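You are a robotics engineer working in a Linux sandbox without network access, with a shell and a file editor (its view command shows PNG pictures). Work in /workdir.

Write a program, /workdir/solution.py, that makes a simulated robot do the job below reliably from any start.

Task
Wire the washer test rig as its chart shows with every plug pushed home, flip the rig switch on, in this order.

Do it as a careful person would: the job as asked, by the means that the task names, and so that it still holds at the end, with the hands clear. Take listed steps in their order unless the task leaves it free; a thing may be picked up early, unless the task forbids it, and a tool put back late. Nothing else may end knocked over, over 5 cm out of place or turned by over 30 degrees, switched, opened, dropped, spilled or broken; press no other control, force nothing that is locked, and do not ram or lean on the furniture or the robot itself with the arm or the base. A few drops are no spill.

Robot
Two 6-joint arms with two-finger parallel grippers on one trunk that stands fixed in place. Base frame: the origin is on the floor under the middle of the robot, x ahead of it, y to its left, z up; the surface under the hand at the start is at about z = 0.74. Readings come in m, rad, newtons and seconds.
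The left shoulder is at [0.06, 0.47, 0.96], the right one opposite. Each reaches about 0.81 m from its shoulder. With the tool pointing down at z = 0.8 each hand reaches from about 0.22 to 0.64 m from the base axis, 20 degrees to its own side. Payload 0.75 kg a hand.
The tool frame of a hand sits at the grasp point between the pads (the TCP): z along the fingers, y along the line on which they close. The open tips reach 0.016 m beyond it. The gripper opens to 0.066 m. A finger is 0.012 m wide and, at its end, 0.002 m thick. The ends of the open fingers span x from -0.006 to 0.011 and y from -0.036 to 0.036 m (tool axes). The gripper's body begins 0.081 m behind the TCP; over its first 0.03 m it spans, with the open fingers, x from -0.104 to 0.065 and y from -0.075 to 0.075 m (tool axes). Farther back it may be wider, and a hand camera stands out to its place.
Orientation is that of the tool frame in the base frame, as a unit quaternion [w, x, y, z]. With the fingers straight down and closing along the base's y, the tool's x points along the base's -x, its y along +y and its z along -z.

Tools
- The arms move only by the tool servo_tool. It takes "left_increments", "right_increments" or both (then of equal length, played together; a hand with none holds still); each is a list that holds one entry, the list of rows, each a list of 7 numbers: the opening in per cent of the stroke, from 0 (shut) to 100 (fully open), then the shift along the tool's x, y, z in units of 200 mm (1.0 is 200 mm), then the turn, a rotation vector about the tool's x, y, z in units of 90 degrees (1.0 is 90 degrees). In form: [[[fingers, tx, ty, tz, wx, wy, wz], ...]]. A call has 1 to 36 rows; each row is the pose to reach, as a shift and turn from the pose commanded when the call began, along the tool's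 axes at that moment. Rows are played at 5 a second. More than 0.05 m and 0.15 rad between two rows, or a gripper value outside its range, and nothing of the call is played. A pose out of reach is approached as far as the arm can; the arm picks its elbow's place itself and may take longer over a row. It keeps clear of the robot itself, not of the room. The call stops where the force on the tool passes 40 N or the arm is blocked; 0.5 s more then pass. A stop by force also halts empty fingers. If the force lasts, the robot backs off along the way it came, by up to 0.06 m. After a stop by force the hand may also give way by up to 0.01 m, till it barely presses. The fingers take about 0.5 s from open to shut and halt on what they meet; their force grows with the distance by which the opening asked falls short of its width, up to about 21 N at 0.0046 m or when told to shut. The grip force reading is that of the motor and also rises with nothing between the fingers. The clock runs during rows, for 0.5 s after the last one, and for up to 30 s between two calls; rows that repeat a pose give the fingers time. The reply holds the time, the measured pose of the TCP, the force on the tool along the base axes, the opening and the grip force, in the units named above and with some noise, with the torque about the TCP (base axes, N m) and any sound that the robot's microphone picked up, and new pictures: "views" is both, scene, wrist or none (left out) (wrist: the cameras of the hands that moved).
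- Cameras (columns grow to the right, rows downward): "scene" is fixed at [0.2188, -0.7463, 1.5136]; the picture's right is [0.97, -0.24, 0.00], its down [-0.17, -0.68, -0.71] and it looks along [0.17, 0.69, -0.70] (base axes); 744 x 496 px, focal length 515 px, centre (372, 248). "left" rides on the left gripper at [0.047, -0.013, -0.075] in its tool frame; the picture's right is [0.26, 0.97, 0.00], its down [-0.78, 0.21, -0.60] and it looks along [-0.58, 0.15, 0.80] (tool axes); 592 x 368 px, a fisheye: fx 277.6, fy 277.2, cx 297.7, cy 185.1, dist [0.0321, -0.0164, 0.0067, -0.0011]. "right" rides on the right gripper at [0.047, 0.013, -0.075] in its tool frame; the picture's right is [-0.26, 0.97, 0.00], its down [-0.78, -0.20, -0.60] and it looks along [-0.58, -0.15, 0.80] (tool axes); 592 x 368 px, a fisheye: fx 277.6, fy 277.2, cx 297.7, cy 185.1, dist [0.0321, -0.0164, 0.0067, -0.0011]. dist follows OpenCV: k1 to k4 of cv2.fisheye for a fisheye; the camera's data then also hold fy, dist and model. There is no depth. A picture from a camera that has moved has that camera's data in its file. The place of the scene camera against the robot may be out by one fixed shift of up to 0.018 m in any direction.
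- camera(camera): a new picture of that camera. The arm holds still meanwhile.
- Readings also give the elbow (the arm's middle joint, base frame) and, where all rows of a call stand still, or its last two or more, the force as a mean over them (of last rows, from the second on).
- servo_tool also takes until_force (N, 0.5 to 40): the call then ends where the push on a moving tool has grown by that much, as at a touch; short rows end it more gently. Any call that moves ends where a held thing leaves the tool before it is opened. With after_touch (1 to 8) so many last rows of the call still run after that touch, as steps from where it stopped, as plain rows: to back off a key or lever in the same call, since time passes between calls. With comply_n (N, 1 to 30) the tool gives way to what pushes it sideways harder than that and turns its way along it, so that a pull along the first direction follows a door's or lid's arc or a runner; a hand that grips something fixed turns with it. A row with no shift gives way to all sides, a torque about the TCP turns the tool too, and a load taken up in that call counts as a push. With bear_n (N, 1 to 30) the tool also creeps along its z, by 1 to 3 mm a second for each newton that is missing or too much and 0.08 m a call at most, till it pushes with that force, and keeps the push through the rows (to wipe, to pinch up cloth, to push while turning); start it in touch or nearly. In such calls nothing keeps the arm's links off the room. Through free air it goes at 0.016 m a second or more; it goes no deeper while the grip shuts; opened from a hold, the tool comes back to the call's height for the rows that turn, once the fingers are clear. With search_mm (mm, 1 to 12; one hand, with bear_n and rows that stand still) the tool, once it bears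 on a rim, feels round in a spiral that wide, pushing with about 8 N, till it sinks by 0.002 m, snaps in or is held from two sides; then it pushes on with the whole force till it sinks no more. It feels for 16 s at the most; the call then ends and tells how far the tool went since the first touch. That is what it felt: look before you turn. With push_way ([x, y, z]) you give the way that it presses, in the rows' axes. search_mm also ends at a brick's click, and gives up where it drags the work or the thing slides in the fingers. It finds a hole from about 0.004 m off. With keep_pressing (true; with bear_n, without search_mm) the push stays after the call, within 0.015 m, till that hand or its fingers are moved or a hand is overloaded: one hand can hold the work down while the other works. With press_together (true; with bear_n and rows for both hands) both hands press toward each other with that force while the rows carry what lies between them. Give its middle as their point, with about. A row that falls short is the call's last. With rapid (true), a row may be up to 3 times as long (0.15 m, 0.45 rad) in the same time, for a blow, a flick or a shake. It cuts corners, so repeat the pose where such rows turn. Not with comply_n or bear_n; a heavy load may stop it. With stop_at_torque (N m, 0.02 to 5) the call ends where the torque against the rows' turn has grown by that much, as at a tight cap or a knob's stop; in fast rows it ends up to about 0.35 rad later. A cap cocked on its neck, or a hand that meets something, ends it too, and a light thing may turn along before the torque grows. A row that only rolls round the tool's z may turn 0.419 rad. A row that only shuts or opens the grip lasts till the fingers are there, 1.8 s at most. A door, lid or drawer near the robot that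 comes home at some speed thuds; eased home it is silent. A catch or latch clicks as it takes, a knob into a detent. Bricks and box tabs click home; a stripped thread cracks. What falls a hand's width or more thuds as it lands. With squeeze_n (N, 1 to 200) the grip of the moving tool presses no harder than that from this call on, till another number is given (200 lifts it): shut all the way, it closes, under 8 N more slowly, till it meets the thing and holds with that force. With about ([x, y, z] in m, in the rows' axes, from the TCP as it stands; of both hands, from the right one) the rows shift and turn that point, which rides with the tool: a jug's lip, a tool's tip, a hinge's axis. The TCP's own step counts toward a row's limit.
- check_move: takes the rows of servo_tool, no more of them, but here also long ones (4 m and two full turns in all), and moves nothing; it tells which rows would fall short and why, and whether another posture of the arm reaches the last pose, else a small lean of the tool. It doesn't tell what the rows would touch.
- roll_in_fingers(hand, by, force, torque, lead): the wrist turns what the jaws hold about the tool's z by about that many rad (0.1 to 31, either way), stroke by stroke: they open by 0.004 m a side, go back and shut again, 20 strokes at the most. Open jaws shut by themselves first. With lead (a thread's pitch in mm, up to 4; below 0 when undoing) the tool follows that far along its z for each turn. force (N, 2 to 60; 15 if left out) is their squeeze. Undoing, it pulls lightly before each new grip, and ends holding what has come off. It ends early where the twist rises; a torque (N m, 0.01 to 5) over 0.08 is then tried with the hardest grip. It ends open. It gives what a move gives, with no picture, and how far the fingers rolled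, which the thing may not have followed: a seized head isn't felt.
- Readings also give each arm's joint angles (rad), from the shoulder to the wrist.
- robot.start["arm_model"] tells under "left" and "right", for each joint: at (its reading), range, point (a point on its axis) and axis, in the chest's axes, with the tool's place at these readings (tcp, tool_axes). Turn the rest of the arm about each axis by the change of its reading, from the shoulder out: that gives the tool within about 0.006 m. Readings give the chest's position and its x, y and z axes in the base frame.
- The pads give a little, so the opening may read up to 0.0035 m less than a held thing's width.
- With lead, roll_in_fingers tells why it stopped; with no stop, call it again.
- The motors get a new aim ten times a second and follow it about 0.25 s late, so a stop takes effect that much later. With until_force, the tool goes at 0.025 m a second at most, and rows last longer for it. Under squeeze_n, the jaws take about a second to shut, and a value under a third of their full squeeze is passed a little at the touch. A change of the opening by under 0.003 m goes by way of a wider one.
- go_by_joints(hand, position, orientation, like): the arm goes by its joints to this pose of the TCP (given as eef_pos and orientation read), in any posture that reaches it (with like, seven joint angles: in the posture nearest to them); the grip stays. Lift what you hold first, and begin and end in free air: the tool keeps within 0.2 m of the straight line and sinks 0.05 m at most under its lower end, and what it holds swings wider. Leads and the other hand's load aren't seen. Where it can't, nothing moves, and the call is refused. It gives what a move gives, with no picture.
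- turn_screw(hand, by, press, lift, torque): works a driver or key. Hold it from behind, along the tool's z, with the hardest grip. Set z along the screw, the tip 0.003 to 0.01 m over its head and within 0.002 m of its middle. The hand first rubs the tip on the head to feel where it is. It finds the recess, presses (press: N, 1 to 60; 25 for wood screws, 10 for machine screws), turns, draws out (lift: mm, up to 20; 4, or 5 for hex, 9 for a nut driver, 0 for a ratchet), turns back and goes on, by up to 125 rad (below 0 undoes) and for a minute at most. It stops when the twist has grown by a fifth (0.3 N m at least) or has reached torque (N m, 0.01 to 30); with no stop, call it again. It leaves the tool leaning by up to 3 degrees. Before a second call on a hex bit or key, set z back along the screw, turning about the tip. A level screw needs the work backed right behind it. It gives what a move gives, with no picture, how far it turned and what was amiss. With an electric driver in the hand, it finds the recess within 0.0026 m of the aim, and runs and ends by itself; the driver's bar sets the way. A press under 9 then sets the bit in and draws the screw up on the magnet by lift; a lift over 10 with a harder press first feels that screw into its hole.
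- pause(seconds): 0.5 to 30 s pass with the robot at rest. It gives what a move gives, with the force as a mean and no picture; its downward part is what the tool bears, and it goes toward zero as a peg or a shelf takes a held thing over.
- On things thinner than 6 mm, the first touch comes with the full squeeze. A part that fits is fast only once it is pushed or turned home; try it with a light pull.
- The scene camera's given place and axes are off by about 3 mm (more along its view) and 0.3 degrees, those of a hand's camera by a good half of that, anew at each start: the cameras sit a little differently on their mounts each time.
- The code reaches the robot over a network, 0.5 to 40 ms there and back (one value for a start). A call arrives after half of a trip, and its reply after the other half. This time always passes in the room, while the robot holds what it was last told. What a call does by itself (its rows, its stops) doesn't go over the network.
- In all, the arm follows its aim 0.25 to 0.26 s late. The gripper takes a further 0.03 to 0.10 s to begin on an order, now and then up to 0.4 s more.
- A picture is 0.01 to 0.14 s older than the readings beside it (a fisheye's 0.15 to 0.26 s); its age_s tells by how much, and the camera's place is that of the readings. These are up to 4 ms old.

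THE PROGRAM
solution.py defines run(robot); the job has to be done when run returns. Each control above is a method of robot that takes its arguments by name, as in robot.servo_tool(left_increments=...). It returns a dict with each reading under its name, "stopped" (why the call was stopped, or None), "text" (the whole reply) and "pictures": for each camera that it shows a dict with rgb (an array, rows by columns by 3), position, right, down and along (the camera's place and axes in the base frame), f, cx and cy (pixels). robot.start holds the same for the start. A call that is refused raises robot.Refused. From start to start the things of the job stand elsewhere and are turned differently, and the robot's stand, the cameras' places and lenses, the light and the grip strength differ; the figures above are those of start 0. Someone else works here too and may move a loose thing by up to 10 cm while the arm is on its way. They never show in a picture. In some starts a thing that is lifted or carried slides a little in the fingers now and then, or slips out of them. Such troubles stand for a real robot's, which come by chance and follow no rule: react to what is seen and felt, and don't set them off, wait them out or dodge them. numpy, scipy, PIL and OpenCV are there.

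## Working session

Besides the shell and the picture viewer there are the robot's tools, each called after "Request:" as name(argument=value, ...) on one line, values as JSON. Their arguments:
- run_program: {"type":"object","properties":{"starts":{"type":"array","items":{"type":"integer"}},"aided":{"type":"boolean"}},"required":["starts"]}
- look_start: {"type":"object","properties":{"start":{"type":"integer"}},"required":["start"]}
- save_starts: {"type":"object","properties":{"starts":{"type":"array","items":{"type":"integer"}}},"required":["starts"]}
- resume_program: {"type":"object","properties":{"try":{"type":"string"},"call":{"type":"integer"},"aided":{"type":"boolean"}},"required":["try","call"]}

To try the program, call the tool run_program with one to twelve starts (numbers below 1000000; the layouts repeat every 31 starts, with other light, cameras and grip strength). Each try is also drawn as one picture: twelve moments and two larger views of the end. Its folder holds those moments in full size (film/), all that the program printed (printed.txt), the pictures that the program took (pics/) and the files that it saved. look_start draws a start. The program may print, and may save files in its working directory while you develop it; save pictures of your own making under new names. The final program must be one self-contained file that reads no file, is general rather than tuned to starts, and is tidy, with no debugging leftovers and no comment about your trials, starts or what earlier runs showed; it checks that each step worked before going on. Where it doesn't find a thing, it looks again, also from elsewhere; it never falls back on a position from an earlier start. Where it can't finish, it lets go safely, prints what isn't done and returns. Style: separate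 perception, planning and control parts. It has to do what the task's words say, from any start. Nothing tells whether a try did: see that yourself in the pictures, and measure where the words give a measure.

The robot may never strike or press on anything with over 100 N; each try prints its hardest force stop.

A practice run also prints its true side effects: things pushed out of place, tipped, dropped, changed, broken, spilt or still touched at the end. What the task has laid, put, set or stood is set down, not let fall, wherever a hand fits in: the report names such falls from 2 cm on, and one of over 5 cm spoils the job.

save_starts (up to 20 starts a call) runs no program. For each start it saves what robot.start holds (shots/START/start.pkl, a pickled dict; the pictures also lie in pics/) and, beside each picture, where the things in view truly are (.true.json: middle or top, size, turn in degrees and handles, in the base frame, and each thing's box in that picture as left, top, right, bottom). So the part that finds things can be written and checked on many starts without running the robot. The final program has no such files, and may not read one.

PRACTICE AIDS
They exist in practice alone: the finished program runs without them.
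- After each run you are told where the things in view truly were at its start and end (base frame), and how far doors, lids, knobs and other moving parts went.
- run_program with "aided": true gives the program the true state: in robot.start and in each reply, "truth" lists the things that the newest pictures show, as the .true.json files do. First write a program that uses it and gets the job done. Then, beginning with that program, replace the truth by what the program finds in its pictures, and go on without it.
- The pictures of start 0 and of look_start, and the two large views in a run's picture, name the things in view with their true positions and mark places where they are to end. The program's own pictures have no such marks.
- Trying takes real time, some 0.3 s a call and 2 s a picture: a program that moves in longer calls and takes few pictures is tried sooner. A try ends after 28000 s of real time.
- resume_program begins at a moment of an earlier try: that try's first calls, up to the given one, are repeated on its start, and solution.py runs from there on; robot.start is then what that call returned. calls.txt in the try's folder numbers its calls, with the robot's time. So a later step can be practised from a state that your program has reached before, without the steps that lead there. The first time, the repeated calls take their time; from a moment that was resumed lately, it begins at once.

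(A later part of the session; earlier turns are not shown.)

```bash
cd /workdir; cat src/p3_plug*
```

```text
# ======================================================================================
# Perception: plugs
# ======================================================================================
def bench_white(view):
    """The colour that grey has in this picture, taken from the bench; None if too little shows."""
    x, y = np.meshgrid(np.arange(-0.18, -0.02, 0.006), np.arange(-0.5, 0.5, 0.006))
    pixels = view.project(np.c_[x.ravel(), y.ravel(), 0 * x.ravel()])
    columns, rows = pixels[view.shows(pixels)].astype(int).T
    colours = view.rgb[rows, columns].astype(np.float32)
    top = colours.max(1)
    colours = colours[(top > 60) & (top < 250) & (colours.min(1) > 0.6 * top)]
    return np.median(colours / colours.mean(1, keepdims=True), 0) if len(colours) > 50 else None


def colour_strength(view, colour):
    """How much of a lead's colour each pixel holds; 0 for greys."""
    pure = cv2.cvtColor(np.float32([[[HUES[colour], 1, 1]]]), cv2.COLOR_HSV2RGB)[0, 0]
    return (view.rgb / view.white @ unit(pure - pure.mean())).astype(np.float32)


def plug_outline(eye, boot=True):
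    """The rim of a plug's coloured body as seen from `eye`, all in the plug's frame.

    Returns points, the directions that lead out of the colour there, and the rim's own directions.
    """
    core = PLUG_HALF - PLUG_ROUNDING
    points, outward, along = [], [], []
    for a, b, c in ((0, 1, 2), (1, 2, 0), (2, 0, 1)):
        for sign_b, sign_c in itertools.product((-1, 1), repeat=2):
            corner = np.zeros(3)
            corner[[b, c]] = sign_b * core[b], sign_c * core[c]
            normal = unit(np.cross(np.eye(3)[a], corner - eye))
            normal *= np.sign(normal[b] * sign_b)
            if normal[c] * sign_c > 0:
                for place in np.linspace(-core[a], core[a], int(core[a] / 0.0007)):
                    points.append(corner + np.eye(3)[a] * place + PLUG_ROUNDING * normal)
                    outward.append(normal)
                    along.append(np.eye(3)[a])
    points, outward, along = np.array(points), np.array(outward), np.array(along)
    if not boot or eye[0] > -PLUG_HALF[0]:
        return points, outward, along
    tail = np.outer(PLUG_HALF[0] + np.linspace(0, 0.025, 12), [-1, 0, 0])
    free = norm(np.cross(unit(points - eye)[:, None], tail - eye), axis=-1).min(1) > BOOT_RADIUS + 0.0004
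    angles = np.arctan2(eye[2], eye[1]) + np.linspace(-1.2, 1.2, 12 if eye[0] < -0.035 else 0)
    ring = np.c_[0 * angles, np.cos(angles), np.sin(angles)]
    return (np.r_[points[free], BOOT_RADIUS * ring - [PLUG_HALF[0], 0, 0]], np.r_[outward[free], -ring],
            np.r_[along[free], np.cross(ring, [1, 0, 0])])


def find_rim(view, strength, plug, reach):
    """Seek the colour's rim across a plug's expected outline.

    Returns the outline's points, the picture's normals there, the rim's pixels and which were found.
    """
    points, outward, along = plug_outline(apply(inv(plug), view.pose[:3, 3]))
    pixels = view.project(apply(plug, points))
    normals = unit(view.project(apply(plug, points + 1e-4 * along)) - pixels)[:, ::-1] * [1, -1]
    normals *= np.sign(((view.project(apply(plug, points + 1e-4 * outward)) - pixels) * normals).sum(1))[:, None]
    offsets = np.arange(-reach - 2, reach + 2.01, 0.25)
    profiles = sample(strength, pixels[:, None] + offsets[:, None] * normals[:, None])
    windows = np.lib.stride_tricks.sliding_window_view(profiles, 17, axis=1)
    inside, outside = windows[..., :3].mean(-1), windows[..., -3:].mean(-1)
    fall = np.maximum(inside - outside, 1e-3)
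    sharpness = (windows[..., 6] - windows[..., 10]) / (fall + 6) * ((outside < 0.7 * inside) & (fall > 5))
    best = np.arange(len(points)), sharpness.argmax(1)
    covered = np.clip((windows[best] - outside[best][:, None]) / fall[best][:, None], 0, 1).sum(1)
    rim = pixels + (offsets[best[1]] + (covered - 0.5) * 0.25)[:, None] * normals
    return points, normals, rim, (sharpness[best] > 0.15) & view.shows(rim, 3)


@dataclass
class Plug:
    """A plug as seen: `fit` is the share of its outline that the picture bears out."""
    colour: str
    pose: np.ndarray
    fit: float = 1

    @property
    def at(self):
        return self.pose[:3, 3]

    @property
    def is_on_side(self):
        return abs(self.pose[2, 2]) < abs(self.pose[2, 1])

    @property
    def is_raised(self):
        return self.at[2] > 0.014


def fit_plug(view, colour, strength, guess, spread):
    """Fit a plug's outline to a picture; `spread` tells how far each part of its twist may stray."""
    plug = guess
    for reach in (4, 4, 3, 2, 1.5):
        points, normals, rim, found = find_rim(view, strength, plug, reach)
        for _ in range(3):
            misses = ((rim - view.project(apply(plug, points))) * normals).sum(1)
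            moved = [((rim - view.project(apply(plug @ step(1e-6 * motion), points))) * normals).sum(1)
                     for motion in np.eye(6)]
            rates = (misses - np.array(moved)).T / 1e-6
            weight = found / 0.5 ** 2 / (1 + (misses / (0.4 * reach)) ** 2) ** 2
            known = rates.T @ (rates * weight[:, None]) + np.diag(spread ** -2)
            pull = rates.T @ (weight * misses) - twist(inv(guess) @ plug) / spread ** 2
            plug = plug @ step(np.linalg.solve(known, pull))
    hidden = ~found & (sample(view.other_colours(colour), view.project(apply(plug, points))) > 0.5)
    borne_out = found / (1 + (misses / 0.9) ** 4)
    return Plug(colour, plug, borne_out.sum() / (len(points) - min(hidden.sum(), len(points) / 3)))


def best_placing(view, mask, plugs, shifts):
    """Of some poses, each tried at some shifts, the one whose outline suits a mask best."""
    best = (-np.inf, None)
    for plug in plugs:
        points, outward, _ = plug_outline(apply(inv(plug), view.pose[:3, 3]), boot=False)
        inner, outer = (sample(mask, view.project(apply(plug, points[::2] + outward[::2] * side) + shifts[:, None]))
                        for side in (-0.0015, 0.0015))
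        scores = (inner - outer).mean(1)
        if scores.max() > best[0]:
            best = scores.max(), pose(shifts[scores.argmax()]) @ plug
    return best[1]


def tail_evidence(view, mask, plug):
    """How much the rear end of a plug's pose looks like a tail: a black boot, then the cable."""
    brightness = view.rgb.max(-1).astype(np.float32)
    boot = sample(brightness, view.project(apply(plug, np.outer(np.linspace(0.015, 0.025, 11), [-1, 0, 0]))))
    around = sample(brightness, view.project(plug[:3, 3] + grid_shifts(*np.eye(3)[:2], 0.03, 0.006)))
    cable = [[[-0.024 - x, x * slant, -0.001] for slant in np.linspace(-0.4, 0.4, 7)] for x in (0.006, 0.009, 0.012)]
    darkness = 1 - np.sort(boot)[:3].mean() / max(np.percentile(around, 75), 1)
    return np.clip(darkness, 0, 1) + sample(mask, view.project(apply(plug, cable))).max(1).mean()


def grid_shifts(first, second, reach, size):
    steps = np.arange(-reach, reach + size / 2, size)
    return np.array([a * first + b * second for a in steps for b in steps])


LYING_SPREAD = np.array([0.01, 0.01, 0.001, 0.03, 0.03, 0.3])
TUMBLED_SPREAD = np.array([0.01, 0.01, 0.01, 0.3, 0.3, 0.3])
HELD_SPREAD = np.array([0.006, 0.001, 0.004, 0.01, 0.15, 0.01])


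def colour_lumps(view, colour, height):
    """Places before the rig, at a height, where a colour with any lead across it is too thick to be a cable."""
    bridged = cv2.morphologyEx(view.masks[colour], cv2.MORPH_CLOSE, np.ones((15, 15)))
    mask = np.maximum(view.masks[colour], bridged * view.other_colours(colour))
    thickness = cv2.distanceTransform(mask.astype(np.uint8), cv2.DIST_L2, 5)
    rows, columns = np.nonzero(thickness > 1.5)
    rays = view.rays(np.c_[columns, rows])
    ranges = (view.pose[2, 3] - height) / np.maximum(-rays[:, 2], 0.15)
    places = view.pose[:3, 3] + rays * ranges[:, None]
    radii = thickness[rows, columns] * ranges / view.focal[0]
    beside = np.abs(places[:, 1]) > max(PLATE_SOCKETS) + PLATE_HALF + 0.03
    radii *= (rays[:, 2] < -0.15) & (places[:, 0] < np.where(beside, 0.08, BOARD_FRONT - 0.006)) & (radii < 0.016)
    radii *= norm(places[:, :2], axis=1) < 0.75
    lumps = []
    while len(radii) and radii.max() > 0.0048 and len(lumps) < 6:
        lumps.append(places[radii.argmax()])
        radii *= norm(places - lumps[-1], axis=1) > 0.022
    return lumps


def fit_loose_plug(view, colour, places, turns, spread, shift=0.0015):
    """Fit a plug from the best of some places and turns (yaw, pitch, roll), and tell its tail from its nose."""
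    mask, strength = view.masks[colour], colour_strength(view, colour)
    turns = Rotation.from_euler("ZYX", turns, degrees=True).as_matrix()
    guess = best_placing(view, mask, [pose(place, turn) for place in places for turn in turns],
                         grid_shifts(*np.eye(3)[:2], 0.009, shift))
    plug = fit_plug(view, colour, strength, guess, spread)
    reverse = plug.pose @ pose(turn=np.pi * np.eye(3)[1 + np.abs(plug.pose[2, 1:3]).argmax()])
    if tail_evidence(view, mask, reverse) > tail_evidence(view, mask, plug.pose) + 0.4:
        return fit_plug(view, colour, strength, reverse, spread)
    return plug


def lying_plug(view, colour, lump):
    """A lump taken for a plug that lies on the bench, flat or on a side."""
    yaws = range(-90, 90, 15)
    flat = fit_loose_plug(view, colour, [(*lump[:2], PLUG_HALF[2])], [(yaw, 0, 0) for yaw in yaws], LYING_SPREAD)
    if flat.fit > 0.85:
        return flat
    on_side = fit_loose_plug(view, colour, [(*lump[:2], PLUG_HALF[1])], [(yaw, 0, 90) for yaw in yaws],
                             LYING_SPREAD[[0, 2, 1, 3, 5, 4]])
    return on_side if on_side.fit > flat.fit + 0.15 else flat


def tumbled_plug(view, colour, lump):
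    """A lump taken for a plug that leans on something or hangs on another lead."""
    ray = lump - view.pose[:3, 3]
    places = [lump + ray * (height - lump[2]) / ray[2] for height in (0.016, 0.03)]
    strength, fits = colour_strength(view, colour), []
    for pitch, roll in itertools.product((-40, -15, 15), (-60, -30, 0, 30, 60, 90)):
        turns = [(yaw, pitch, roll) for yaw in range(-80, 100, 20)]
        guess = fit_loose_plug(view, colour, places, turns, TUMBLED_SPREAD, 0.003)
        fits.append(fit_plug(view, colour, strength, guess.pose, TUMBLED_SPREAD))
    return max(fits, key=lambda plug: plug.fit)


def has_its_colour(view, plug):
    """Whether a plug's body shows more of its own colour than of any other."""
    body = silhouette(view, apply(plug.pose, CORNERS * (PLUG_HALF - 0.001)))
    return max(HUES, key=lambda colour: view.masks[colour][body].sum()) == plug.colour


def in_line(view, first, second):
    """Whether two places would be taken for each other in a picture."""
    return norm(np.cross(unit(first - view.pose[:3, 3]), second - view.pose[:3, 3])) < 0.015


def loose_plugs(view, colour, tumbled_within):
    """The plugs of a colour that lie on the bench and, up to a distance, those that have come to rest above it."""
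    fits = [lying_plug(view, colour, lump) for lump in colour_lumps(view, colour, 0.010)]
    for lump in colour_lumps(view, colour, 0.03) if tumbled_within else ():
        to_beat = max([plug.fit + 0.12 for plug in fits if in_line(view, plug.at, lump)] + [0.75])
        if to_beat < 0.92 and norm(lump - view.pose[:3, 3]) < tumbled_within:
            plug = tumbled_plug(view, colour, lump)
            if plug.fit > to_beat and PLUG_HALF[2] < plug.at[2] < SOCKET_Z and plug.at[0] < -0.02:
                fits = [plug] + [other for other in fits if not in_line(view, other.at, lump)]
    plugs = []
    for plug in fits:
        if plug.fit > 0.5 and has_its_colour(view, plug) and all(norm(plug.at - other.at) > 0.015 for other in plugs):
            plugs.append(plug)
    return plugs


def held_plug(view, colour, expected):
    """The plug between the fingers, which may have slid or pivoted from where it is expected."""
    strength = colour_strength(view, colour)
    shifts = grid_shifts(expected[:3, 0], expected[:3, 2], 0.012, 0.001)
    best = fit_plug(view, colour, strength, expected, HELD_SPREAD)
    for pitch in (0, -6, 6, -14, 14, -24, 24, -36, 36):
        if abs(pitch) > 6 and best.fit > 0.75:
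            break
        guess = best_placing(view, view.masks[colour], [expected @ pose(turn=[0, np.radians(pitch), 0])], shifts)
        best = max(best, fit_plug(view, colour, strength, guess, HELD_SPREAD), key=lambda plug: plug.fit)
    return best


SEATED_SPREAD = np.array([0.006, 0.001, 0.001, 0.03, 0.03, 0.03])


def seated_plug(view, colour, home):
    """The plug in or partly in the socket where `home` is its place."""
    strength = colour_strength(view, colour)
    fits = [fit_plug(view, colour, strength, pose([-out, 0, 0]) @ home, SEATED_SPREAD) for out in (0, 0.004, 0.008)]
    return fits[0] if fits[0].fit > 0.8 else max(fits, key=lambda plug: plug.fit)


def room_beside(view, plug):
    """How much free bench there is to the left and to the right of a plug, before another lead."""
    widths = np.arange(0.001, 0.02, 0.001)
    room = []
    for side in (1, -1):
        strip = [[[x, side * (PLUG_HALF[1] + width), -0.003] for x in np.linspace(-0.007, 0.007, 8)]
                 for width in widths]
        taken = sample(view.other_colours(plug.colour), view.project(apply(level(plug.pose), strip))) > 0.5
        room.append(min(widths[taken.sum(1) > 1], default=widths[-1]))
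    return room


def clutter(view, plug):
    """The share of the bench under and round a plug's pose that other leads take up."""
    patch = apply(plug.pose, grid_shifts(*np.eye(3)[:2], 0.02, 0.002) - [0, 0, 0.004])
    return sample(view.other_colours(plug.colour), view.project(patch)).mean()


def leads_over(views, plug, heights, half_width, rear=-0.05):
    """The points round a lying plug, at some heights over its middle, that all pictures give to another lead."""
    grid = np.meshgrid(np.arange(rear, 0.04, 0.002), np.arange(-half_width, half_width + 0.001, 0.002), heights)
    points = apply(level(plug.pose), np.stack(grid, -1))
    pixels = [view.project(points) for view in views]
    taken = [np.all([sample(view.masks[colour], at) > 0.3 for view, at in zip(views, pixels)], 0)
             for colour in HUES if colour != plug.colour]
    return points[np.any(taken, 0)]


def lead_on_top(view, plug):
    """The colour of another lead that shows on a plug's top where the fingers hold it, or None."""
    top = silhouette(view, apply(plug.pose, CORNERS * [0.008, 0.011, 0.001] + [0.003, 0, PLUG_HALF[2]]))
    shares = {colour: mask[top].sum() for colour, mask in view.masks.items() if colour != plug.colour}
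    log("  on top", max(shares.values()) / top.sum())  #dbg
    return max(shares, key=shares.get) if max(shares.values()) > 0.04 * top.sum() else None


def passing_side(view, plug, colour):
    """On which side of a plug's tail a lead passes: 1 on the left, -1 on the right."""
    patch = grid_shifts(*np.eye(3)[:2], 0.016, 0.001) * [0.5, 1, 1] + [-0.02, 0, 0.004]
    return np.copysign(1, sample(view.masks[colour], view.project(apply(plug.pose, patch))) @ patch[:, 1])


def nose_is_covered(view, plug):
    """Whether another lead may lie on or arch over a plug's nose, and would be lifted with it."""
    return len(leads_over([view], plug, np.arange(0.006, 0.035, 0.004), 0.006, rear=0.008)) > 8
```

```bash
cd /workdir; cat src/p7_job*
```

```text
# ======================================================================================
# Control: getting about and looking
# ======================================================================================
class Hands:
    """Both arms, of which one at a time is over the bench, and what their cameras have seen."""

    def __init__(self, robot):
        self.calibration = Calibration({hand: Chain(robot.start, hand) for hand in ("left", "right")})
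        self.arms = [Arm(robot, hand, self.calibration) for hand in self.calibration.chains]
        self.eyes = Eyes(self.calibration)
        self.unparked = list(self.arms)
        self.sockets = []

    def from_base(self, tool):
        return inv(self.calibration.rig) @ tool

    def back_out(self, arm):
        if way := way_out(arm):
            arm.move(*way, speed=0.08, hold=0)

    def park(self, arm):
        self.back_out(arm)
        arm.move(*way_up(arm), self.from_base(hand_pose([0.30, 0.45 * arm.side, 1.02], 5)), speed=0.2, hold=0)
        self.unparked = [other for other in self.unparked if other is not arm]

    def travel(self, arm, goal, grip=FULL_OPENING):
        """Bring a hand to a pose over the bench, with the other one out of the way, and look."""
        for other in self.unparked:
            if other is not arm:
                self.park(other)
        self.unparked = [arm]
        self.back_out(arm)
        way = way_up(arm) if norm(arm.tool[:2, 3] - goal[:2, 3]) > 0.06 else []
        if not arm.move(*way, goal, grip=grip, speed=0.2, views="wrist"):
            arm.move(*way_up(arm), goal, speed=0.1, views="wrist")
        return self.look(arm)

    def look(self, arm):
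        if arm.hand not in arm.reply["pictures"]:
            arm.set_grip(arm.grip, 1, views="wrist")
        view = self.eyes.place(arm.hand, arm.joints, arm.reply["pictures"][arm.hand])
        if view:
            arm.trim_to(view)
            if not arm.holds_plug():
                self.eyes.note_plugs(view, self.sockets)
        return view

    def look_at(self, place, away, arm=None, tilt=12, yaw=0):
        """Look at a place between the open fingers, if it may be with this arm, tilt and heading."""
        return self.travel(*vantage(self.arms, arm or self.unparked[-1], place, away, tilt, yaw))

    def look_from(self, arm, place, tilts, yaw=0):
        """Look from a place at the first of some tilts that is in reach; None if there is none."""
        tools = within_reach(arm, [hand_pose(place, tilt, yaw) for tilt in tilts])
        return self.travel(arm, tools[0]) if tools else None

    def find_rig(self, arm):
        for x, y, z, tilt in ((0.36, 0.2, 0.96, 35), (0.34, 0.08, 0.98, 30), (0.34, 0.3, 0.94, 40), (0.3, 0.15, 1, 25)):
            if self.travel(arm, self.from_base(hand_pose([x, y * arm.side, z], tilt)), grip=0):
                return
        raise Trouble(f"the {arm.hand} hand's camera didn't find the rig")

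    def read_chart(self, arm, chart, aside, z):
        """Look at the chart between the fingers, if it isn't read yet."""
        place = [-0.18, chart.y + aside, z]
        if not chart.is_read() and (view := self.look_from(arm, place, (22, 30, 38), -8 * arm.side)):
            chart.read(view, self.calibration.rig)
            log("chart", len(chart.colours), len(chart.names), chart.y)  #dbg

    def survey(self):
        """Find the rig with each hand, read its plates and the chart, and see where the plugs lie."""
        chart = Chart()
        for arm in self.arms:
            self.find_rig(arm)
            views = [self.look_from(arm, [-0.15, 0.03 * arm.side, 0.14], (40, 30))]
            self.read_chart(arm, chart, 0, 0.25)
            views += [self.look_from(arm, [-0.17, y * arm.side, 0.17], (0, 10, 20, 30)) for y in (0.08, 0.25, 0.42)]
            arm.mount = find_mount([view for view in views if view], arm.chain.tool(arm.joints))
        for arm, z, aside in itertools.product(self.arms[::-1], (0.22, 0.29), (0, 0.09, -0.09, 0.04, -0.04)):
            self.read_chart(arm, chart, aside, z)
        for away, y in itertools.product((0.08, 0.05, 0.12), PLATE_SOCKETS):
            if y not in self.eyes.plates.values():
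                self.look_at([0, y, SOCKET_Z + 0.02], away, tilt=36)
        if not chart.is_read() or len(self.eyes.plates) < len(PLATE_SOCKETS):
            raise Trouble("the chart or the plates could not be read")
        for letter, y in CONTROLLER_SOCKETS.items():
            colour, name = chart.colours[letter], chart.names[letter]
            self.sockets += [Socket(letter, y, colour), Socket(name, self.eyes.plates[name], colour)]

    def search(self):
        """Look over the bench from one place after another until every loose plug is known."""
        for x, z, spots in ((-0.17, 0.17, (0.08, 0.25, 0.42)), (-0.11, 0.14, (0.0, 0.16, 0.33, 0.5)),
                            (-0.25, 0.16, (0.04, 0.2, 0.36, 0.52))):
            for arm, y in itertools.product(self.arms, spots):
                sides = {np.sign(sum(socket.y for socket in self.sockets if socket.colour == colour))
                         for colour in self.eyes.missing(self.sockets)}
                if arm.side in sides or sides and y < 0.2:
                    self.look_from(arm, [x, y * arm.side, z], (0, 10, 20, 30))

    def find_again(self, view, plug, within):
        """A loose plug as this picture shows it."""
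        found = nearest(loose_plugs(view, plug.colour, 0.22), plug.at, within)
        if found is None:
            self.eyes.forget(plug)
            snap(view, plug.pose, "lost")  #dbg
            raise Trouble(f"the {plug.colour} plug isn't where it was")
        log("  seen", found.at * 1000, heading(found.pose), "fit", found.fit, "up", found.pose[2, 2], "marks", view.n)  #dbg
        snap(view, found.pose, "seen")  #dbg
        return found


# ======================================================================================
# Control: the job
# ======================================================================================
MAX_TRIES = 7
MAX_WIPES = 3
# Where one try after another aims a plug's nose: toward the arm's own side, and up.
FEED_OFFSETS = np.array([(0.3, 0.3), (1, 1), (1.5, 2.2), (0, 0), (0, -2), (-1.5, 0)]) / 1000


class Wirer(Hands):
    """Does the job step by step, and checks each step."""

    # ---------------------------------------------------------------- taking a plug
    def plan(self, plug, socket, view):
        solids = solids_of(self.sockets)
        plan = plan_move(self.arms, plug, socket.home, solids)
        is_awkward = plug.is_on_side and (plug.is_raised or abs(heading(plug.pose)) > 70 or socket.tries % 3 == 0)
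        if plan is None or plan.cost > 7 or is_awkward:
            plan = plan_relay(self.arms, plug, socket, solids, view) or plan
        if plan is None:
            raise Trouble(f"no hand can take the {plug.colour} plug")
        log("  plan", plan.arm.hand, plan.cost, plan.tilt, plan.setback, plan.swivel, plan.goal[:3, 3] * 1000)  #dbg
        return plan

    def stroke(self, arm, entry, end):
        """Come down with the fingers shut, and sweep sideways."""
        arm.move(entry @ pose([0, 0, -0.03]), grip=0, speed=0.08)
        arm.move(entry @ pose([0, 0, -0.008]), speed=0.08, hold=1)
        arm.move(entry, end, speed=0.04, hold=1, free=False)
        log("  stroke", (apply(entry, FINGERTIP)) * 1000, apply(end, FINGERTIP) * 1000, arm.miss(end, FINGERTIP) * 1000, arm.force)  #dbg

    def hover(self, plug, plan):
        """Bring the open fingers over a plug; returns the plug and the picture of it from there."""
        view = self.travel(plan.arm, plan.tool_at(plug) @ pose([0, 0, -HOVER]), grip=HOVER_OPENING)
        return self.find_again(view, plug, 0.025), view

    def uncover(self, plug, plan, views):
        """Sweep other leads off a plug; returns the plug and the latest picture of it."""
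        taken, view = leads_over(views, plug, np.arange(0.004, 0.04, 0.002), 0.036), views[-1]
        solids, place = solids_of(self.sockets), plug.at
        for gap in (0.001, -0.0005, -0.0015, -0.0025):
            if not (stroke := clearing_stroke(taken, plug, plan, gap, solids)):
                break
            self.stroke(plan.arm, *stroke[:2])
            opening = HOVER_OPENING if clearance(stroke[2], HOVER_OPENING, solids) > 0.002 else RELEASE_OPENING
            plan.arm.move(stroke[2], grip=opening, speed=0.04, free=False, views="wrist")
            view = self.look(plan.arm)
            plug = self.find_again(view, plug, 0.04)
            if norm(plug.at - place) > 0.005:
                log("  stroke moved the plug")  #dbg
                return self.hover(plug, plan)
            taken = leads_over([view], plug, [0.0105, 0.0125], PLUG_HALF[1] - 0.002)
        return plug, view

    def close_on(self, arm, plug, tool, opening):
        """Lower the open fingers round a plug, to the pose `tool`, and shut them."""
        above = tool @ pose([0, 0, -0.016])
        tries = 0 if norm(arm.miss(above, FINGERTIP)) < 0.012 else 2
        arm.approach(above @ pose([0, 0, -0.008]), above, FINGERTIP, 0.002, tries, grip=opening, speed=0.08)
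        arm.move(tool, speed=0.05, hold=1, free=False)
        log("  down", arm.miss(tool, FINGERTIP) * 1000, arm.force)  #dbg
        if norm(arm.miss(tool, FINGERTIP)) < 0.006:
            arm.set_grip(0)
        log("  shut", arm.opening * 1000)  #dbg
        if not arm.holds_plug():
            arm.set_grip(opening)
            arm.move(tool @ pose([0, 0, -HOVER]), speed=0.08)
            raise Trouble(f"the fingers didn't get hold of the {plug.colour} plug")

    def shed_lead(self, arm, plug):
        """If another lead may have got between the fingers with a plug, pinch just above the plug and lift it aside."""
        gripping, view = arm.tool, self.look(arm)
        snap(view, plug.pose, "shed?")  #dbg
        if not (colour := lead_on_top(view, plug)):
            return
        pinch = skimming_pose(gripping, plug, 0)
        arm.set_grip(2 * PLUG_HALF[1] + 0.003)
        arm.move(pinch, speed=0.04, free=False)
        arm.set_grip(0)
        log("  pinch", colour, arm.opening * 1000, arm.miss(pinch, FINGERTIP) * 1000)  #dbg
        if not arm.holds_lead():
            arm.set_grip(RELEASE_OPENING)
            return self.close_on(arm, plug, gripping, RELEASE_OPENING)
        if path := lead_shifting_path(arm, pinch, passing_side(view, plug, colour), solids_of(self.sockets)):
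            arm.move(*path, speed=0.05, free=False)
        self.let_go(arm)
        raise Trouble(f"the {colour} lead had to be lifted off the {plug.colour} plug")

    def pick(self, plug, plan, overview, tries):
        """Take a plug off the bench as planned; returns the tool's pose in the plug's frame."""
        arm = plan.arm
        plug, view = self.hover(plug, plan)
        if plug.is_on_side and not plan.is_relay and not plug.is_raised:
            self.stroke(arm, *tipping_stroke(plug, plan, (-1) ** tries))
            raise Trouble(f"the {plug.colour} plug lay on its side")
        if plug.is_raised or plug.is_on_side:
            tool, opening = plan.tool_at(plug), RELEASE_OPENING
        else:
            plug, view = self.uncover(plug, plan, [overview, view])
            tool, opening = fitted_grasp(plug, plan, room_beside(view, plug))
        log("  room", np.array(room_beside(view, plug)) * 1000)  #dbg
        if pose_cost(arm, tool, opening, solids_of(self.sockets)) == np.inf:
            raise Trouble(f"the {plug.colour} plug lies otherwise than it seemed")
        self.close_on(arm, plug, tool, opening)
        if clutter(view, plug) > 0.02 and tries < MAX_TRIES - 1:
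            self.shed_lead(arm, plug)
        self.eyes.forget(plug)
        grasp = squared_grasp(plug, plan.swivel, arm.tool)
        drawn_out = arm.tool @ inv(grasp) @ pose([-0.028, 0, 0.002]) @ grasp
        if nose_is_covered(view, plug) and strain(arm, drawn_out) < np.inf:
            log("  drawn out")  #dbg
            arm.move(drawn_out, speed=0.05, hold=1, free=False)
        return grasp

    # ---------------------------------------------------------------- with a plug in the hand
    def carry(self, arm, path, grasp, **options):
        """Take the held plug along a path, leaving out what strains the arm."""
        *ways, goal = [way @ grasp for way in path]
        arrived = arm.move(*within_reach(arm, ways), goal, speed=0.1, **options)
        if not arm.holds_plug():
            raise Trouble("the plug slipped out of the fingers")
        if not arrived:
            raise Trouble("the hand was held back")

    def measure_grasp(self, arm, colour, grasp):
        """The tool's pose in the frame of the held plug, as the camera shows it."""
        view = self.look(arm)
        plug = held_plug(view, colour, arm.tool @ inv(grasp))
        log("  held", plug.fit, twist(grasp @ inv(arm.tool) @ plug.pose) * 1000, "marks", view.n)  #dbg
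        snap(view, plug.pose, "held")  #dbg
        return inv(plug.pose) @ arm.tool if plug.fit > 0.5 else grasp

    def let_go(self, arm):
        """Open the fingers, draw the hand back along them, and look."""
        arm.relax()
        for _ in range(3):
            if arm.opening < RELEASE_OPENING - 0.005:
                arm.set_grip(RELEASE_OPENING, 2)
        arm.move(arm.tool @ pose([0, 0, -HOVER]), speed=0.08, views="wrist")
        return self.look(arm)

    def lay_down(self, arm, tool, grasp):
        """Set the held plug on the bench, with the tool turned as at `tool` and at its place."""
        tool = on_bench(tool, grasp)
        way = [pose([min(CARRY_X - arm.tool[0, 3], 0), 0, 0]) @ arm.tool, pose([0, 0, CARRY_Z - PLUG_HALF[2]]) @ tool]
        arm.move(*within_reach(arm, way), pose([0, 0, 0.008]) @ tool, speed=0.1, hold=1)
        arm.move(tool, speed=0.04, free=False)
        self.let_go(arm)

    def enter(self, arm, aim, grasp):
        """Feed the nose in as if the socket were where `aim` puts the plug; True if it went in."""
        def tool_at(depth):
            return pose([depth - NOSE_LENGTH, 0, 0]) @ aim @ grasp

        nose = apply(inv(grasp), NOSE_TIP)
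        arm.approach(tool_at(-0.011), tool_at(-0.004), nose, [0.003, 0.0012, 0.0013], 3, speed=0.04)
        arm.move(tool_at(0.009), speed=0.02, hold=1, free=False)
        log("   feed", (apply(arm.tool, nose) - [0, *aim[1:3, 3]]) * 1000, arm.force)  #dbg
        if apply(arm.tool, nose)[0] < 0.004:
            arm.shove(0.002, 0)
            log("   feed", (apply(arm.tool, nose) - [0, *aim[1:3, 3]]) * 1000, arm.force)  #dbg
        return apply(arm.tool, nose)[0] > 0.004 and arm.holds_plug()

    def push_home(self, arm, socket, grasp):
        """Push a plug whose nose is in its socket until it snaps; False if it proves not to be in."""
        nose = apply(inv(grasp), NOSE_TIP)
        for distance, force in [(0.003, 4)] + [(0.0012, 2)] * 10:
            moved = arm.heard("snap") or arm.shove(distance, force)
            depth, *aside = apply(arm.tool, nose) - [0, socket.y, SOCKET_Z]
            log("   push", np.r_[depth, aside] * 1000, arm.force, moved, arm.heard("snap"))  #dbg
            socket.latched = arm.heard("snap")
            if socket.latched or not moved or depth > NOSE_LENGTH + 0.003 or not arm.holds_plug():
                break
            if depth < 0.0055 and norm(aside) > 0.003:
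                return False
        return socket.latched or depth > 0.0055 or not moved

    def insert(self, arm, socket, grasp):
        """Bring the held plug to its socket and push it in; it is still held afterward."""
        before = pose([-NOSE_LENGTH - STAND_OFF, 0, 0]) @ socket.home
        path = carry_path(arm.tool @ inv(grasp), socket.home)
        for outward, up in FEED_OFFSETS:
            self.carry(arm, [*path, pose([-0.008, 0, 0]) @ before, before], grasp, views="wrist")
            grasp, path = self.measure_grasp(arm, socket.colour, grasp), []
            if pose_cost(arm, socket.home @ grasp, 2 * PLUG_HALF[1], solids_of(self.sockets)) == np.inf:
                break
            aim = pose([0, arm.side * outward, up]) @ socket.home
            if self.enter(arm, aim, grasp) and self.push_home(arm, socket, grasp):
                if socket.latched or socket.wipes == MAX_WIPES:
                    return
                socket.wipes += 1
                arm.relax()
                path = wiping_path(socket)
        raise Trouble(f"the {socket.colour} plug didn't go into {socket.name}")

    # ---------------------------------------------------------------- plugs that are in
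    def push_again(self, plug, socket):
        """Take hold of a plug that stands out of its socket and push it; returns a picture of it."""
        others = [other for other in self.sockets if other is not socket]
        plan = plan_move(self.arms, plug, socket.home, solids_of(others))
        if plan is None:
            raise Trouble(f"no hand can take the plug in {socket.name}")
        grasp = grasp_pose(plan.tilt, plan.setback)
        view = self.travel(plan.arm, level(plug.pose) @ grasp @ pose([0, 0, -HOVER]), grip=RELEASE_OPENING)
        plug = seated_plug(view, socket.colour, socket.home)
        if socket.has_home(plug) or plug.fit < 0.5:
            return view
        self.close_on(plan.arm, plug, level(plug.pose) @ grasp, RELEASE_OPENING)
        self.push_home(plan.arm, socket, inv(level(plug.pose)) @ plan.arm.tool)
        return self.let_go(plan.arm)

    def secure(self, socket, view):
        """See that a plug is home: look from elsewhere if it doesn't show well, and push again if it stands out."""
        fits = []
        for tilt, yaw in ((24, 0), (36, 15), (12, -15), (24, 0), (None, None)):
            plug = seated_plug(view, socket.colour, socket.home)
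            log("  seated", socket.name, plug.fit, twist(inv(socket.home) @ plug.pose) * 1000)  #dbg
            snap(view, plug.pose, "in " + socket.name)  #dbg
            fits.append(plug.fit)
            if socket.has_home(plug):
                socket.latched = True
                return
            if max(fits[-2:]) < 0.25 and len(fits) > 1:
                socket.filled = socket.latched = False
                raise Trouble(f"there is no plug in {socket.name}")
            if plug.fit > 0.6:
                socket.latched = False
                view = self.push_again(plug, socket) if tilt else view
            elif tilt:
                view = self.look_at(socket.home[:3, 3], 0.05, tilt=tilt, yaw=yaw)

    def inspect(self):
        """Look once more at every plug that was put in, since later work may have pulled on its lead."""
        side = self.unparked[-1].side
        unseen = sorted((socket for socket in self.sockets if socket.filled), key=lambda socket: -side * socket.y)
        while unseen:
            first = unseen[0]
            near = [socket for socket in unseen if abs(socket.y - first.y) < 0.11]
            view = self.look_at([-PLUG_HALF[0], np.mean([socket.y for socket in near]), SOCKET_Z], 0.09, tilt=24)
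            for socket in near:
                plug = seated_plug(view, socket.colour, socket.home)
                log("  inspect", socket.name, plug.fit, twist(inv(socket.home) @ plug.pose) * 1000)  #dbg
                snap(view, plug.pose, "ok " + socket.name)  #dbg
                if socket.has_home(plug):
                    socket.latched = True
                    unseen.remove(socket)
            if first in unseen:
                unseen.remove(first)
                self.attempt(self.secure, first, self.look_at(first.home[:3, 3], 0.05, tilt=24))

    # ---------------------------------------------------------------- the wiring
    def attempt(self, action, *arguments):
        """Do a step that may fail; False if it did."""
        try:
            action(*arguments)
        except Trouble as trouble:
            print(f"Setback: {trouble}.")
            log("TROUBLE", trouble)  #dbg
            return False
        return True

    def wire(self, plug, socket):
        """One try at bringing a plug into its socket, or at least to a better place on the bench."""
        log("wire", plug.colour, socket.name, plug.at * 1000, heading(plug.pose))  #dbg
        likely = plan_move(self.arms, plug, socket.home, FIXED_SOLIDS, (20, 35))
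        overview = self.look_at(plug.at, 0.11, likely and likely.arm)
        plug = self.find_again(overview, plug, 0.12)
        if any(other is not socket and norm(known.at - plug.at) < 0.015
               for known, other in pair_up(self.sockets, self.eyes.loose)):
            raise Trouble(f"this {plug.colour} plug is the one for the other socket")
        plan = self.plan(plug, socket, overview)
        grasp = self.pick(plug, plan, overview, socket.tries)
        arm, picked_at = plan.arm, plan.arm.tool
        try:
            if plan.is_relay:
                self.carry(arm, lifting_path(picked_at @ inv(grasp), -0.07), grasp)
                return self.lay_down(arm, plan.goal @ grasp, grasp)
            if arm.holds_it_on_side():
                raise Trouble(f"the {plug.colour} plug rolled over in the fingers")
            self.insert(arm, socket, grasp)
        except Trouble:
            if arm.holds_plug():
                self.lay_down(arm, picked_at, grasp)
            raise
        socket.filled = True
        self.secure(socket, self.let_go(arm))

    def wire_all(self):
        """Fill the empty sockets, as far as their plugs can be found and the tries last."""
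        while empty := [socket for socket in self.sockets if not socket.filled and socket.tries < MAX_TRIES]:
            self.search()
            pairs = [pair for pair in pair_up(self.sockets, self.eyes.loose) if pair[1] in empty]
            if not pairs:
                return
            plug, socket = next_pair(pairs, self.sockets, self.unparked[-1].side)
            socket.tries += 1
            socket.setbacks += not self.attempt(self.wire, plug, socket)

    # ---------------------------------------------------------------- the switch
    def flip_switch(self):
        """Push the lever over with the shut fingertips, a little farther at each try; True once it is on."""
        arm, tool = switch_pose(self.arms)
        watch = pose([-0.03, 0, 0.045]) @ tool
        for end in (-0.002, 0, 0.002):
            if switch_is_on(self.travel(arm, watch)):
                return True
            arm.move(pose([-0.034, 0, 0.004]) @ tool, grip=0, speed=0.08)
            arm.approach(pose([-0.032, 0, 0]) @ tool, pose([-0.022, 0, 0]) @ tool, FINGERTIP, 0.0015, 2, speed=0.05)
            for x in np.linspace(-0.010, end, 3):
                moved = arm.move(pose([x, 0, 0]) @ tool, speed=0.03, hold=1, free=False)
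                log("   flip", apply(arm.tool, FINGERTIP) * 1000, arm.force)  #dbg
                if arm.heard("click") or not moved:
                    break
            arm.move(pose([-0.02, 0, 0.003]) @ tool, watch, speed=0.08)
        return switch_is_on(self.travel(arm, watch))

    def is_wired(self):
        return bool(self.sockets) and all(socket.latched for socket in self.sockets)


def run(robot):
    robot = Proxy(robot)  #dbg
    wirer = Wirer(robot)
    switched_on = False
    try:
        wirer.survey()
        for _ in range(4):
            wirer.wire_all()
            wirer.inspect()
            if wirer.is_wired():
                switched_on = wirer.flip_switch()
                break
    except Trouble as trouble:
        print(f"Stopped: {trouble}.")
    for arm in wirer.unparked:
        wirer.attempt(wirer.park, arm)
    if switched_on:
        print("Done: every plug is home and the rig is switched on.")
    else:
        unwired = [socket.name for socket in wirer.sockets if not socket.latched] if wirer.sockets else ["all"]
        print(f"Not done: the rig is not switched on; sockets left to wire: {', '.join(unwired) or 'none'}.")
```

```bash
cd /workdir; cat src/p4_chart* src/p6_arm*
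```

```text
# ======================================================================================
# Perception: the chart
# ======================================================================================
# On the chart's face, from the middle of its foot: rows of a letter, a colour bar and a part's name.
CHART_HALF, CHART_HEIGHT, CHART_LEAN = 0.21, 0.298, 30
CHART_ROWS = {letter: 0.2425 - 0.0371 * i for i, letter in enumerate(CONTROLLER_SOCKETS)}
CHART_TILE, CHART_BAR, CHART_NAME = (0.159, 0.196), (0.014, 0.1535), (-0.195, 0.0015)


def line_width(text, height):
    return lettering(text, 100).shape[1] * height / 100


def line_marks(text, left, z, height, ink, paint, pieces):
    return word_marks(text, left - line_width(text, height) / 2, z, height, ink, paint, pieces)


def chart_name_marks(name, z):
    height = min(0.0214, (CHART_NAME[1] - CHART_NAME[0]) / line_width(name, 1))
    return line_marks(name, CHART_NAME[1], z, height, INK, LIGHT_PAINT, 3)[:2]


def search_chart(view):
    """Seek the chart behind the rig by its title and its letters; sets view.pose in its frame."""
    boxes = [(-CHART_HALF, CHART_HALF, 0.035, 0.265, LIGHT_PAINT),
             (-CHART_HALF, CHART_HALF, 0.265, CHART_HEIGHT, DARK_PAINT)]
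    marks = line_marks("TEST RIG WIRING", 0.197, 0.2825, 0.0197, LIGHT_PAINT, DARK_PAINT, 6)
    for letter, z in CHART_ROWS.items():
        boxes += [(*CHART_TILE, z - 0.0155, z + 0.0155, DARK_PAINT), (*CHART_BAR, z - 0.0115, z + 0.0115, 0.45),
                  (*CHART_NAME, z - 0.0107, z + 0.0107, 0.5)]
        marks += word_marks(letter, np.mean(CHART_TILE), z, 0.0214, LIGHT_PAINT, DARK_PAINT, 1)
    planes = [pose([x, 0, BENCH_Z], Rotation.from_euler("ZY", [yaw, CHART_LEAN], degrees=True).as_matrix())
              for x in np.arange(0.62, 0.86, 0.02) for yaw in range(-20, 21, 4)]
    return search_face(view, boxes, marks, planes, 0.003, (0.3, 0.05))


class Chart:
    """The colours and the parts' names by letter, gathered from as many pictures as it takes.

    `y` tells where along the rig the chart's writing has its middle.
    """

    def __init__(self):
        self.colours, self.names = {}, {}
        self.y = 0.0

    def is_read(self):
        return len(set(self.colours.values())) == len(set(self.names.values())) == len(CHART_ROWS)

    def read(self, placed, rig):
        """Take in what a picture shows clearly, given the rig's pose in the base frame."""
        view = copy.copy(placed)
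        view.read = rig @ placed.pose
        if len(search_chart(view).points) < 6:
            return
        self.y = apply(placed.pose @ inv(view.pose), [0, 0.01, CHART_HEIGHT / 2])[1]
        for letter, z in CHART_ROWS.items():
            bar = view.project(np.array([[0, y, z] for y in np.linspace(*CHART_BAR, 30)[[2, 3, 4, -5, -4, -3]]]))
            shares = {colour: sample(mask, bar).mean() for colour, mask in view.masks.items()}
            if max(shares.values()) > 0.8:
                self.colours[letter] = max(shares, key=shares.get)
            if name := best_name(view, lambda part: chart_name_marks(part, z), 5, 0.75):
                self.names[letter] = name


# ======================================================================================
# Perception: the switch
# ======================================================================================
LEVER_PIVOT = np.array([0.035, -0.060, 0.088])
LEVER_HALF = np.array([0.003, 0.005, 0.0085])
LEVER_THROW = np.radians(30)
LEVER_PLATE_HALF = np.array([0.0105, 0.008, 0.001])


def switch_is_on(view):
    """Whether the red lever shows where it leans when it is on."""
    lever = CORNERS * LEVER_HALF + [0, 0, LEVER_HALF[2]]
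    off, on = (silhouette(view, apply(pose(LEVER_PIVOT, [0, lean, 0]), lever)) for lean in (-LEVER_THROW, LEVER_THROW))
    telling = on & ~off & ~silhouette(view, LEVER_PIVOT + CORNERS * LEVER_PLATE_HALF)
    log("   switch", view.masks["RED"][telling].mean(), telling.sum())  #dbg
    return view.masks["RED"][telling].sum() > 0.6 * max(telling.sum(), 50)


# ======================================================================================
# Perception: what is known of the bench
# ======================================================================================
@dataclass
class Socket:
    """A socket, the colour of the plug that belongs in it, and how far the work on it has got."""
    name: str
    y: float
    colour: str
    filled: bool = False
    latched: bool = False
    tries: int = 0
    setbacks: int = 0
    wipes: int = 0

    @property
    def home(self):
        """The pose of a plug that is pushed home in it."""
        return pose([-PLUG_HALF[0], self.y, SOCKET_Z])

    def has_home(self, plug):
        """Whether a plug shows at home; one that was heard to snap in is either that or well out."""
        return plug.fit > 0.6 and plug.at[0] > -PLUG_HALF[0] - (0.0035 if self.latched else 0.0022)


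class Eyes:
    """Places the hands' pictures against the rig, and remembers the labels and loose plugs in them."""

    def __init__(self, calibration):
        self.calibration = calibration
        self.marks = plain_marks()
        self.plates = {}
        self.whites = {}
        self.loose = {colour: [] for colour in HUES}

    def has_found_rig(self, hand):
        return hand in self.whites

    def place(self, hand, joints, picture):
        """The picture as a View with its pose; None if this hand has yet to find the rig."""
        view = View(picture)
        if self.has_found_rig(hand):
            matches = locate_camera(view, *self.calibration.expect(hand, joints, view), self.marks)
        else:
            matches = search_rig(view, self.marks)
            if len(matches.points) < 7 or np.ptp(matches.points[:, 1]) < 0.12:
                return None
        if len(matches.points):
            self.calibration.add(hand, joints, view, matches)
        for y in set(PLATE_SOCKETS) - set(self.plates.values()):
            if (name := read_label(view, y)) and name not in self.plates:
                self.plates[name] = y
                self.marks += label_marks(name, y)
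        white = bench_white(view)
        view.white = self.whites[hand] = self.whites.get(hand, np.ones(3)) if white is None else white
        view.n = len(matches.points)  #dbg
        return view

    def note_plugs(self, view, sockets):
        """Remember the loose plugs in a picture, the latest sightings first."""
        for colour in HUES:
            filled = [socket for socket in sockets if socket.colour == colour and socket.filled]
            if wanted := 2 - len(filled):
                seen = [plug for plug in loose_plugs(view, colour, 0.35 * (colour in self.missing(sockets)))
                        if plug.fit > 0.65 and not any(in_line(view, plug.at, socket.home[:3, 3]) for socket in filled)]
                seen.sort(key=lambda plug: -plug.fit)
                earlier = self.loose[colour]
                for plug in seen:
                    earlier = without_nearest(earlier, plug.at, 0.05 if len(seen + earlier) <= wanted else 0.15)
                self.loose[colour] = (seen + earlier)[:wanted]

    def missing(self, sockets):
        """The colours of which fewer loose plugs are known than there are empty sockets."""
        return [colour for colour, plugs in self.loose.items()
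                if len(plugs) < sum(socket.colour == colour and not socket.filled for socket in sockets)]

    def forget(self, plug):
        self.loose[plug.colour] = without_nearest(self.loose[plug.colour], plug.at, 0.05)


def nearest(plugs, place, within):
    near = [plug for plug in plugs if norm(plug.at - place) < within]
    return min(near, key=lambda plug: norm(plug.at - place), default=None)


def without_nearest(plugs, place, within):
    gone = nearest(plugs, place, within)
    return [plug for plug in plugs if plug is not gone]


# ======================================================================================
# Control: one arm
# ======================================================================================
class Arm:
    """Moves one arm to true poses, allowing for its calibration and for the friction in its joints.

    A joint only turns once its command leads it by enough to beat the friction.  `lead` is the
    estimate of command minus reading, so that a joint that is to turn back is first told to cross
    that dead band.
    """
    DEAD_BAND = np.array([0.0025, 0.012, 0.006, 0.0025, 0.0027, 0.003])
    STIFFNESS = 220
    MAX_ROWS = 36
    ROW_UNITS = np.array([0.2] * 3 + [np.pi / 2] * 3)

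    def __init__(self, robot, hand, calibration):
        self.robot, self.hand, self.calibration = robot, hand, calibration
        self.chain = calibration.chains[hand]
        self.side = 1 if hand == "left" else -1
        self.grip = FULL_OPENING
        self.lead = np.zeros(6)
        self.mount = None
        self.trim = np.eye(4)
        self.note(robot.start)

    def note(self, reply):
        """Take in the readings of a reply; the tool's pose tells the joints more finely than they read."""
        self.reply = reply
        self.opening = reply[f"{self.hand}_opening"]
        self.force = np.array(reply[f"{self.hand}_force"])  #dbg
        coarse = np.array(reply[f"{self.hand}_joint angles"])[self.chain.used]
        turn = Rotation.from_quat(np.roll(reply[f"{self.hand}_orientation"], -1)).as_matrix()
        tool, points, axes = self.chain.lines(coarse)
        trust = np.array([1e4] * 3 + [1.6e3] * 3)
        rates = turn_rates(points, axes, tool) * trust[:, None]
        error = twist(inv(tool) @ pose(reply[f"{self.hand}_eef_pos"], turn)) * trust
        self.joints = coarse + np.linalg.solve(rates.T @ rates + 2e3 ** 2 * np.eye(6), rates.T @ error)

    @property
    def tool(self):
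        return self.calibration.tool(self.hand, self.joints) @ self.trim

    def trim_to(self, view):
        """Take up what the calibration misses hereabouts, from the pose of a picture just taken."""
        if self.mount is not None:
            self.trim = inv(self.calibration.tool(self.hand, self.joints)) @ view.pose @ self.mount

    def joints_for(self, goal):
        """The joint readings at which the tool is truly at `goal`, or None if it can't get there."""
        offsets = self.calibration.offsets(self.hand)
        joints = self.chain.reach(self.calibration.rig @ goal @ inv(self.trim))
        return None if joints is None or self.chain.room(joints - offsets).min() < 0 else joints - offsets

    def band(self, joints):
        """The leads at which each joint begins to turn down and up; the shoulder's grows with its load."""
        points = self.chain.lines(joints)[1]
        low = -self.DEAD_BAND.copy()
        low[1] = -0.002 - 0.078 * norm((points[2] + points[4])[:2] / 2 - points[1, :2])
        return low, self.DEAD_BAND

    def lead_for(self, joints, turn):
        low, high = self.band(joints)
        return np.where(turn > 0.0007, high, np.where(turn < -0.0007, low, np.clip(self.lead, low, high)))

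    def rows_through(self, aims):
        """The commands with more put between them, so that no step is too long for a row."""
        rows = [self.joints + self.lead]
        for aim in aims:
            change = twist(inv(self.chain.tool(rows[-1])) @ self.chain.tool(aim))
            count = max(norm(change[:3]) / 0.045, norm(change[3:]) / 0.135)
            rows += list(np.linspace(rows[-1], aim, int(count) + 2)[1:])
        return rows[1:]

    def play(self, aims, grip, **options):
        """Send commands, given as joint angles, in as few calls as may be; False if they were stopped."""
        aims, self.grip = self.rows_through(aims), grip
        while aims:
            count = len(aims) if len(aims) <= self.MAX_ROWS else self.MAX_ROWS - 6
            batch, aims = aims[:count], aims[count:]
            origin = inv(self.chain.tool(self.joints + self.lead))
            rows = [[100 * grip / FULL_OPENING, *(twist(origin @ self.chain.tool(aim)) / self.ROW_UNITS).tolist()]
                    for aim in batch]
            try:
                self.note(self.robot.servo_tool(**{f"{self.hand}_increments": [rows]}, **({} if aims else options)))
            except self.robot.Refused as refusal:
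                raise Trouble(f"a move was refused ({refusal})") from refusal
            if self.reply["stopped"]:
                self.lead = np.zeros(6)
                return False
            self.lead = batch[-1] - self.joints
        return True

    def move(self, *goals, grip=None, speed=0.15, hold=2, free=True, **options):
        """Go through poses, evenly in the joints, at `speed` (m/s); `free` says that nothing is touched."""
        target, aims = self.joints, []
        for goal in goals:
            start, target = target, self.joints_for(goal)
            if target is None:
                raise Trouble(f"the {self.hand} arm can't reach a pose")
            change = twist(inv(self.chain.tool(start)) @ self.chain.tool(target))
            count = max(norm(change[:3]) * 5 / speed, norm(change[3:]) / 0.1, np.abs(target - start).max() / 0.15)
            ends = [joints + self.lead_for(joints, target - start) for joints in (start, target)]
            aims += list(np.linspace(*ends, int(count) + 2)[1:])
        done = self.play(aims + aims[-1:] * hold, self.grip if grip is None else grip, **options)
        if done and free:
            turned = self.joints - start
            self.lead = self.lead_for(self.joints, turned * (np.abs(turned) > 0.003))
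        return done

    def miss(self, goal, point):
        """How far a point that rides with the tool is from where `goal` puts it."""
        return apply(self.tool, point) - apply(goal, point)

    def approach(self, start, goal, point, within, tries, **options):
        """Bring a point to within a box round its goal; each new try comes from `start`, so friction acts alike."""
        self.move(goal, hold=1, **options)
        log("   near", self.miss(goal, point) * 1000)  #dbg
        for _ in range(tries):
            if (np.abs(self.miss(goal, point)) < within).all():
                break
            self.move(start @ inv(goal) @ start, start, speed=0.04)
            self.move(goal, hold=1, speed=0.04)
            log("   near", self.miss(goal, point) * 1000)  #dbg

    def set_grip(self, grip, rows=3, **options):
        return self.play([self.joints + self.lead] * rows, grip, **options)

    def shove(self, distance, force):
        """Advance the command into the rig by a distance, and by as much again as adds a force that way."""
        tool, points, axes = self.chain.lines(self.joints)
        rates = turn_rates(points, axes, tool)
        way = np.r_[self.tool[0, :3], 0, 0, 0]
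        aim = self.joints + self.lead
        further = aim + np.linalg.lstsq(rates, distance * way, rcond=1e-3)[0] + force * way @ rates / self.STIFFNESS
        return self.play([(aim + further) / 2, further, further], self.grip)

    def relax(self):
        """Stop pressing on whatever is touched."""
        self.play([self.joints + self.lead / 2, self.joints, self.joints], self.grip)

    def holds_plug(self):
        return self.grip == 0 and 2 * PLUG_HALF[2] - 0.0035 < self.opening < 2 * PLUG_HALF[1] + 0.0015

    def holds_lead(self):
        return self.grip == 0 and 0.001 < self.opening < 0.01

    def holds_it_on_side(self):
        return self.opening < 2 * PLUG_HALF[2] + 0.001

    def heard(self, sound):
        return any(line.startswith("heard") and sound in line for line in self.reply["text"].splitlines())
```

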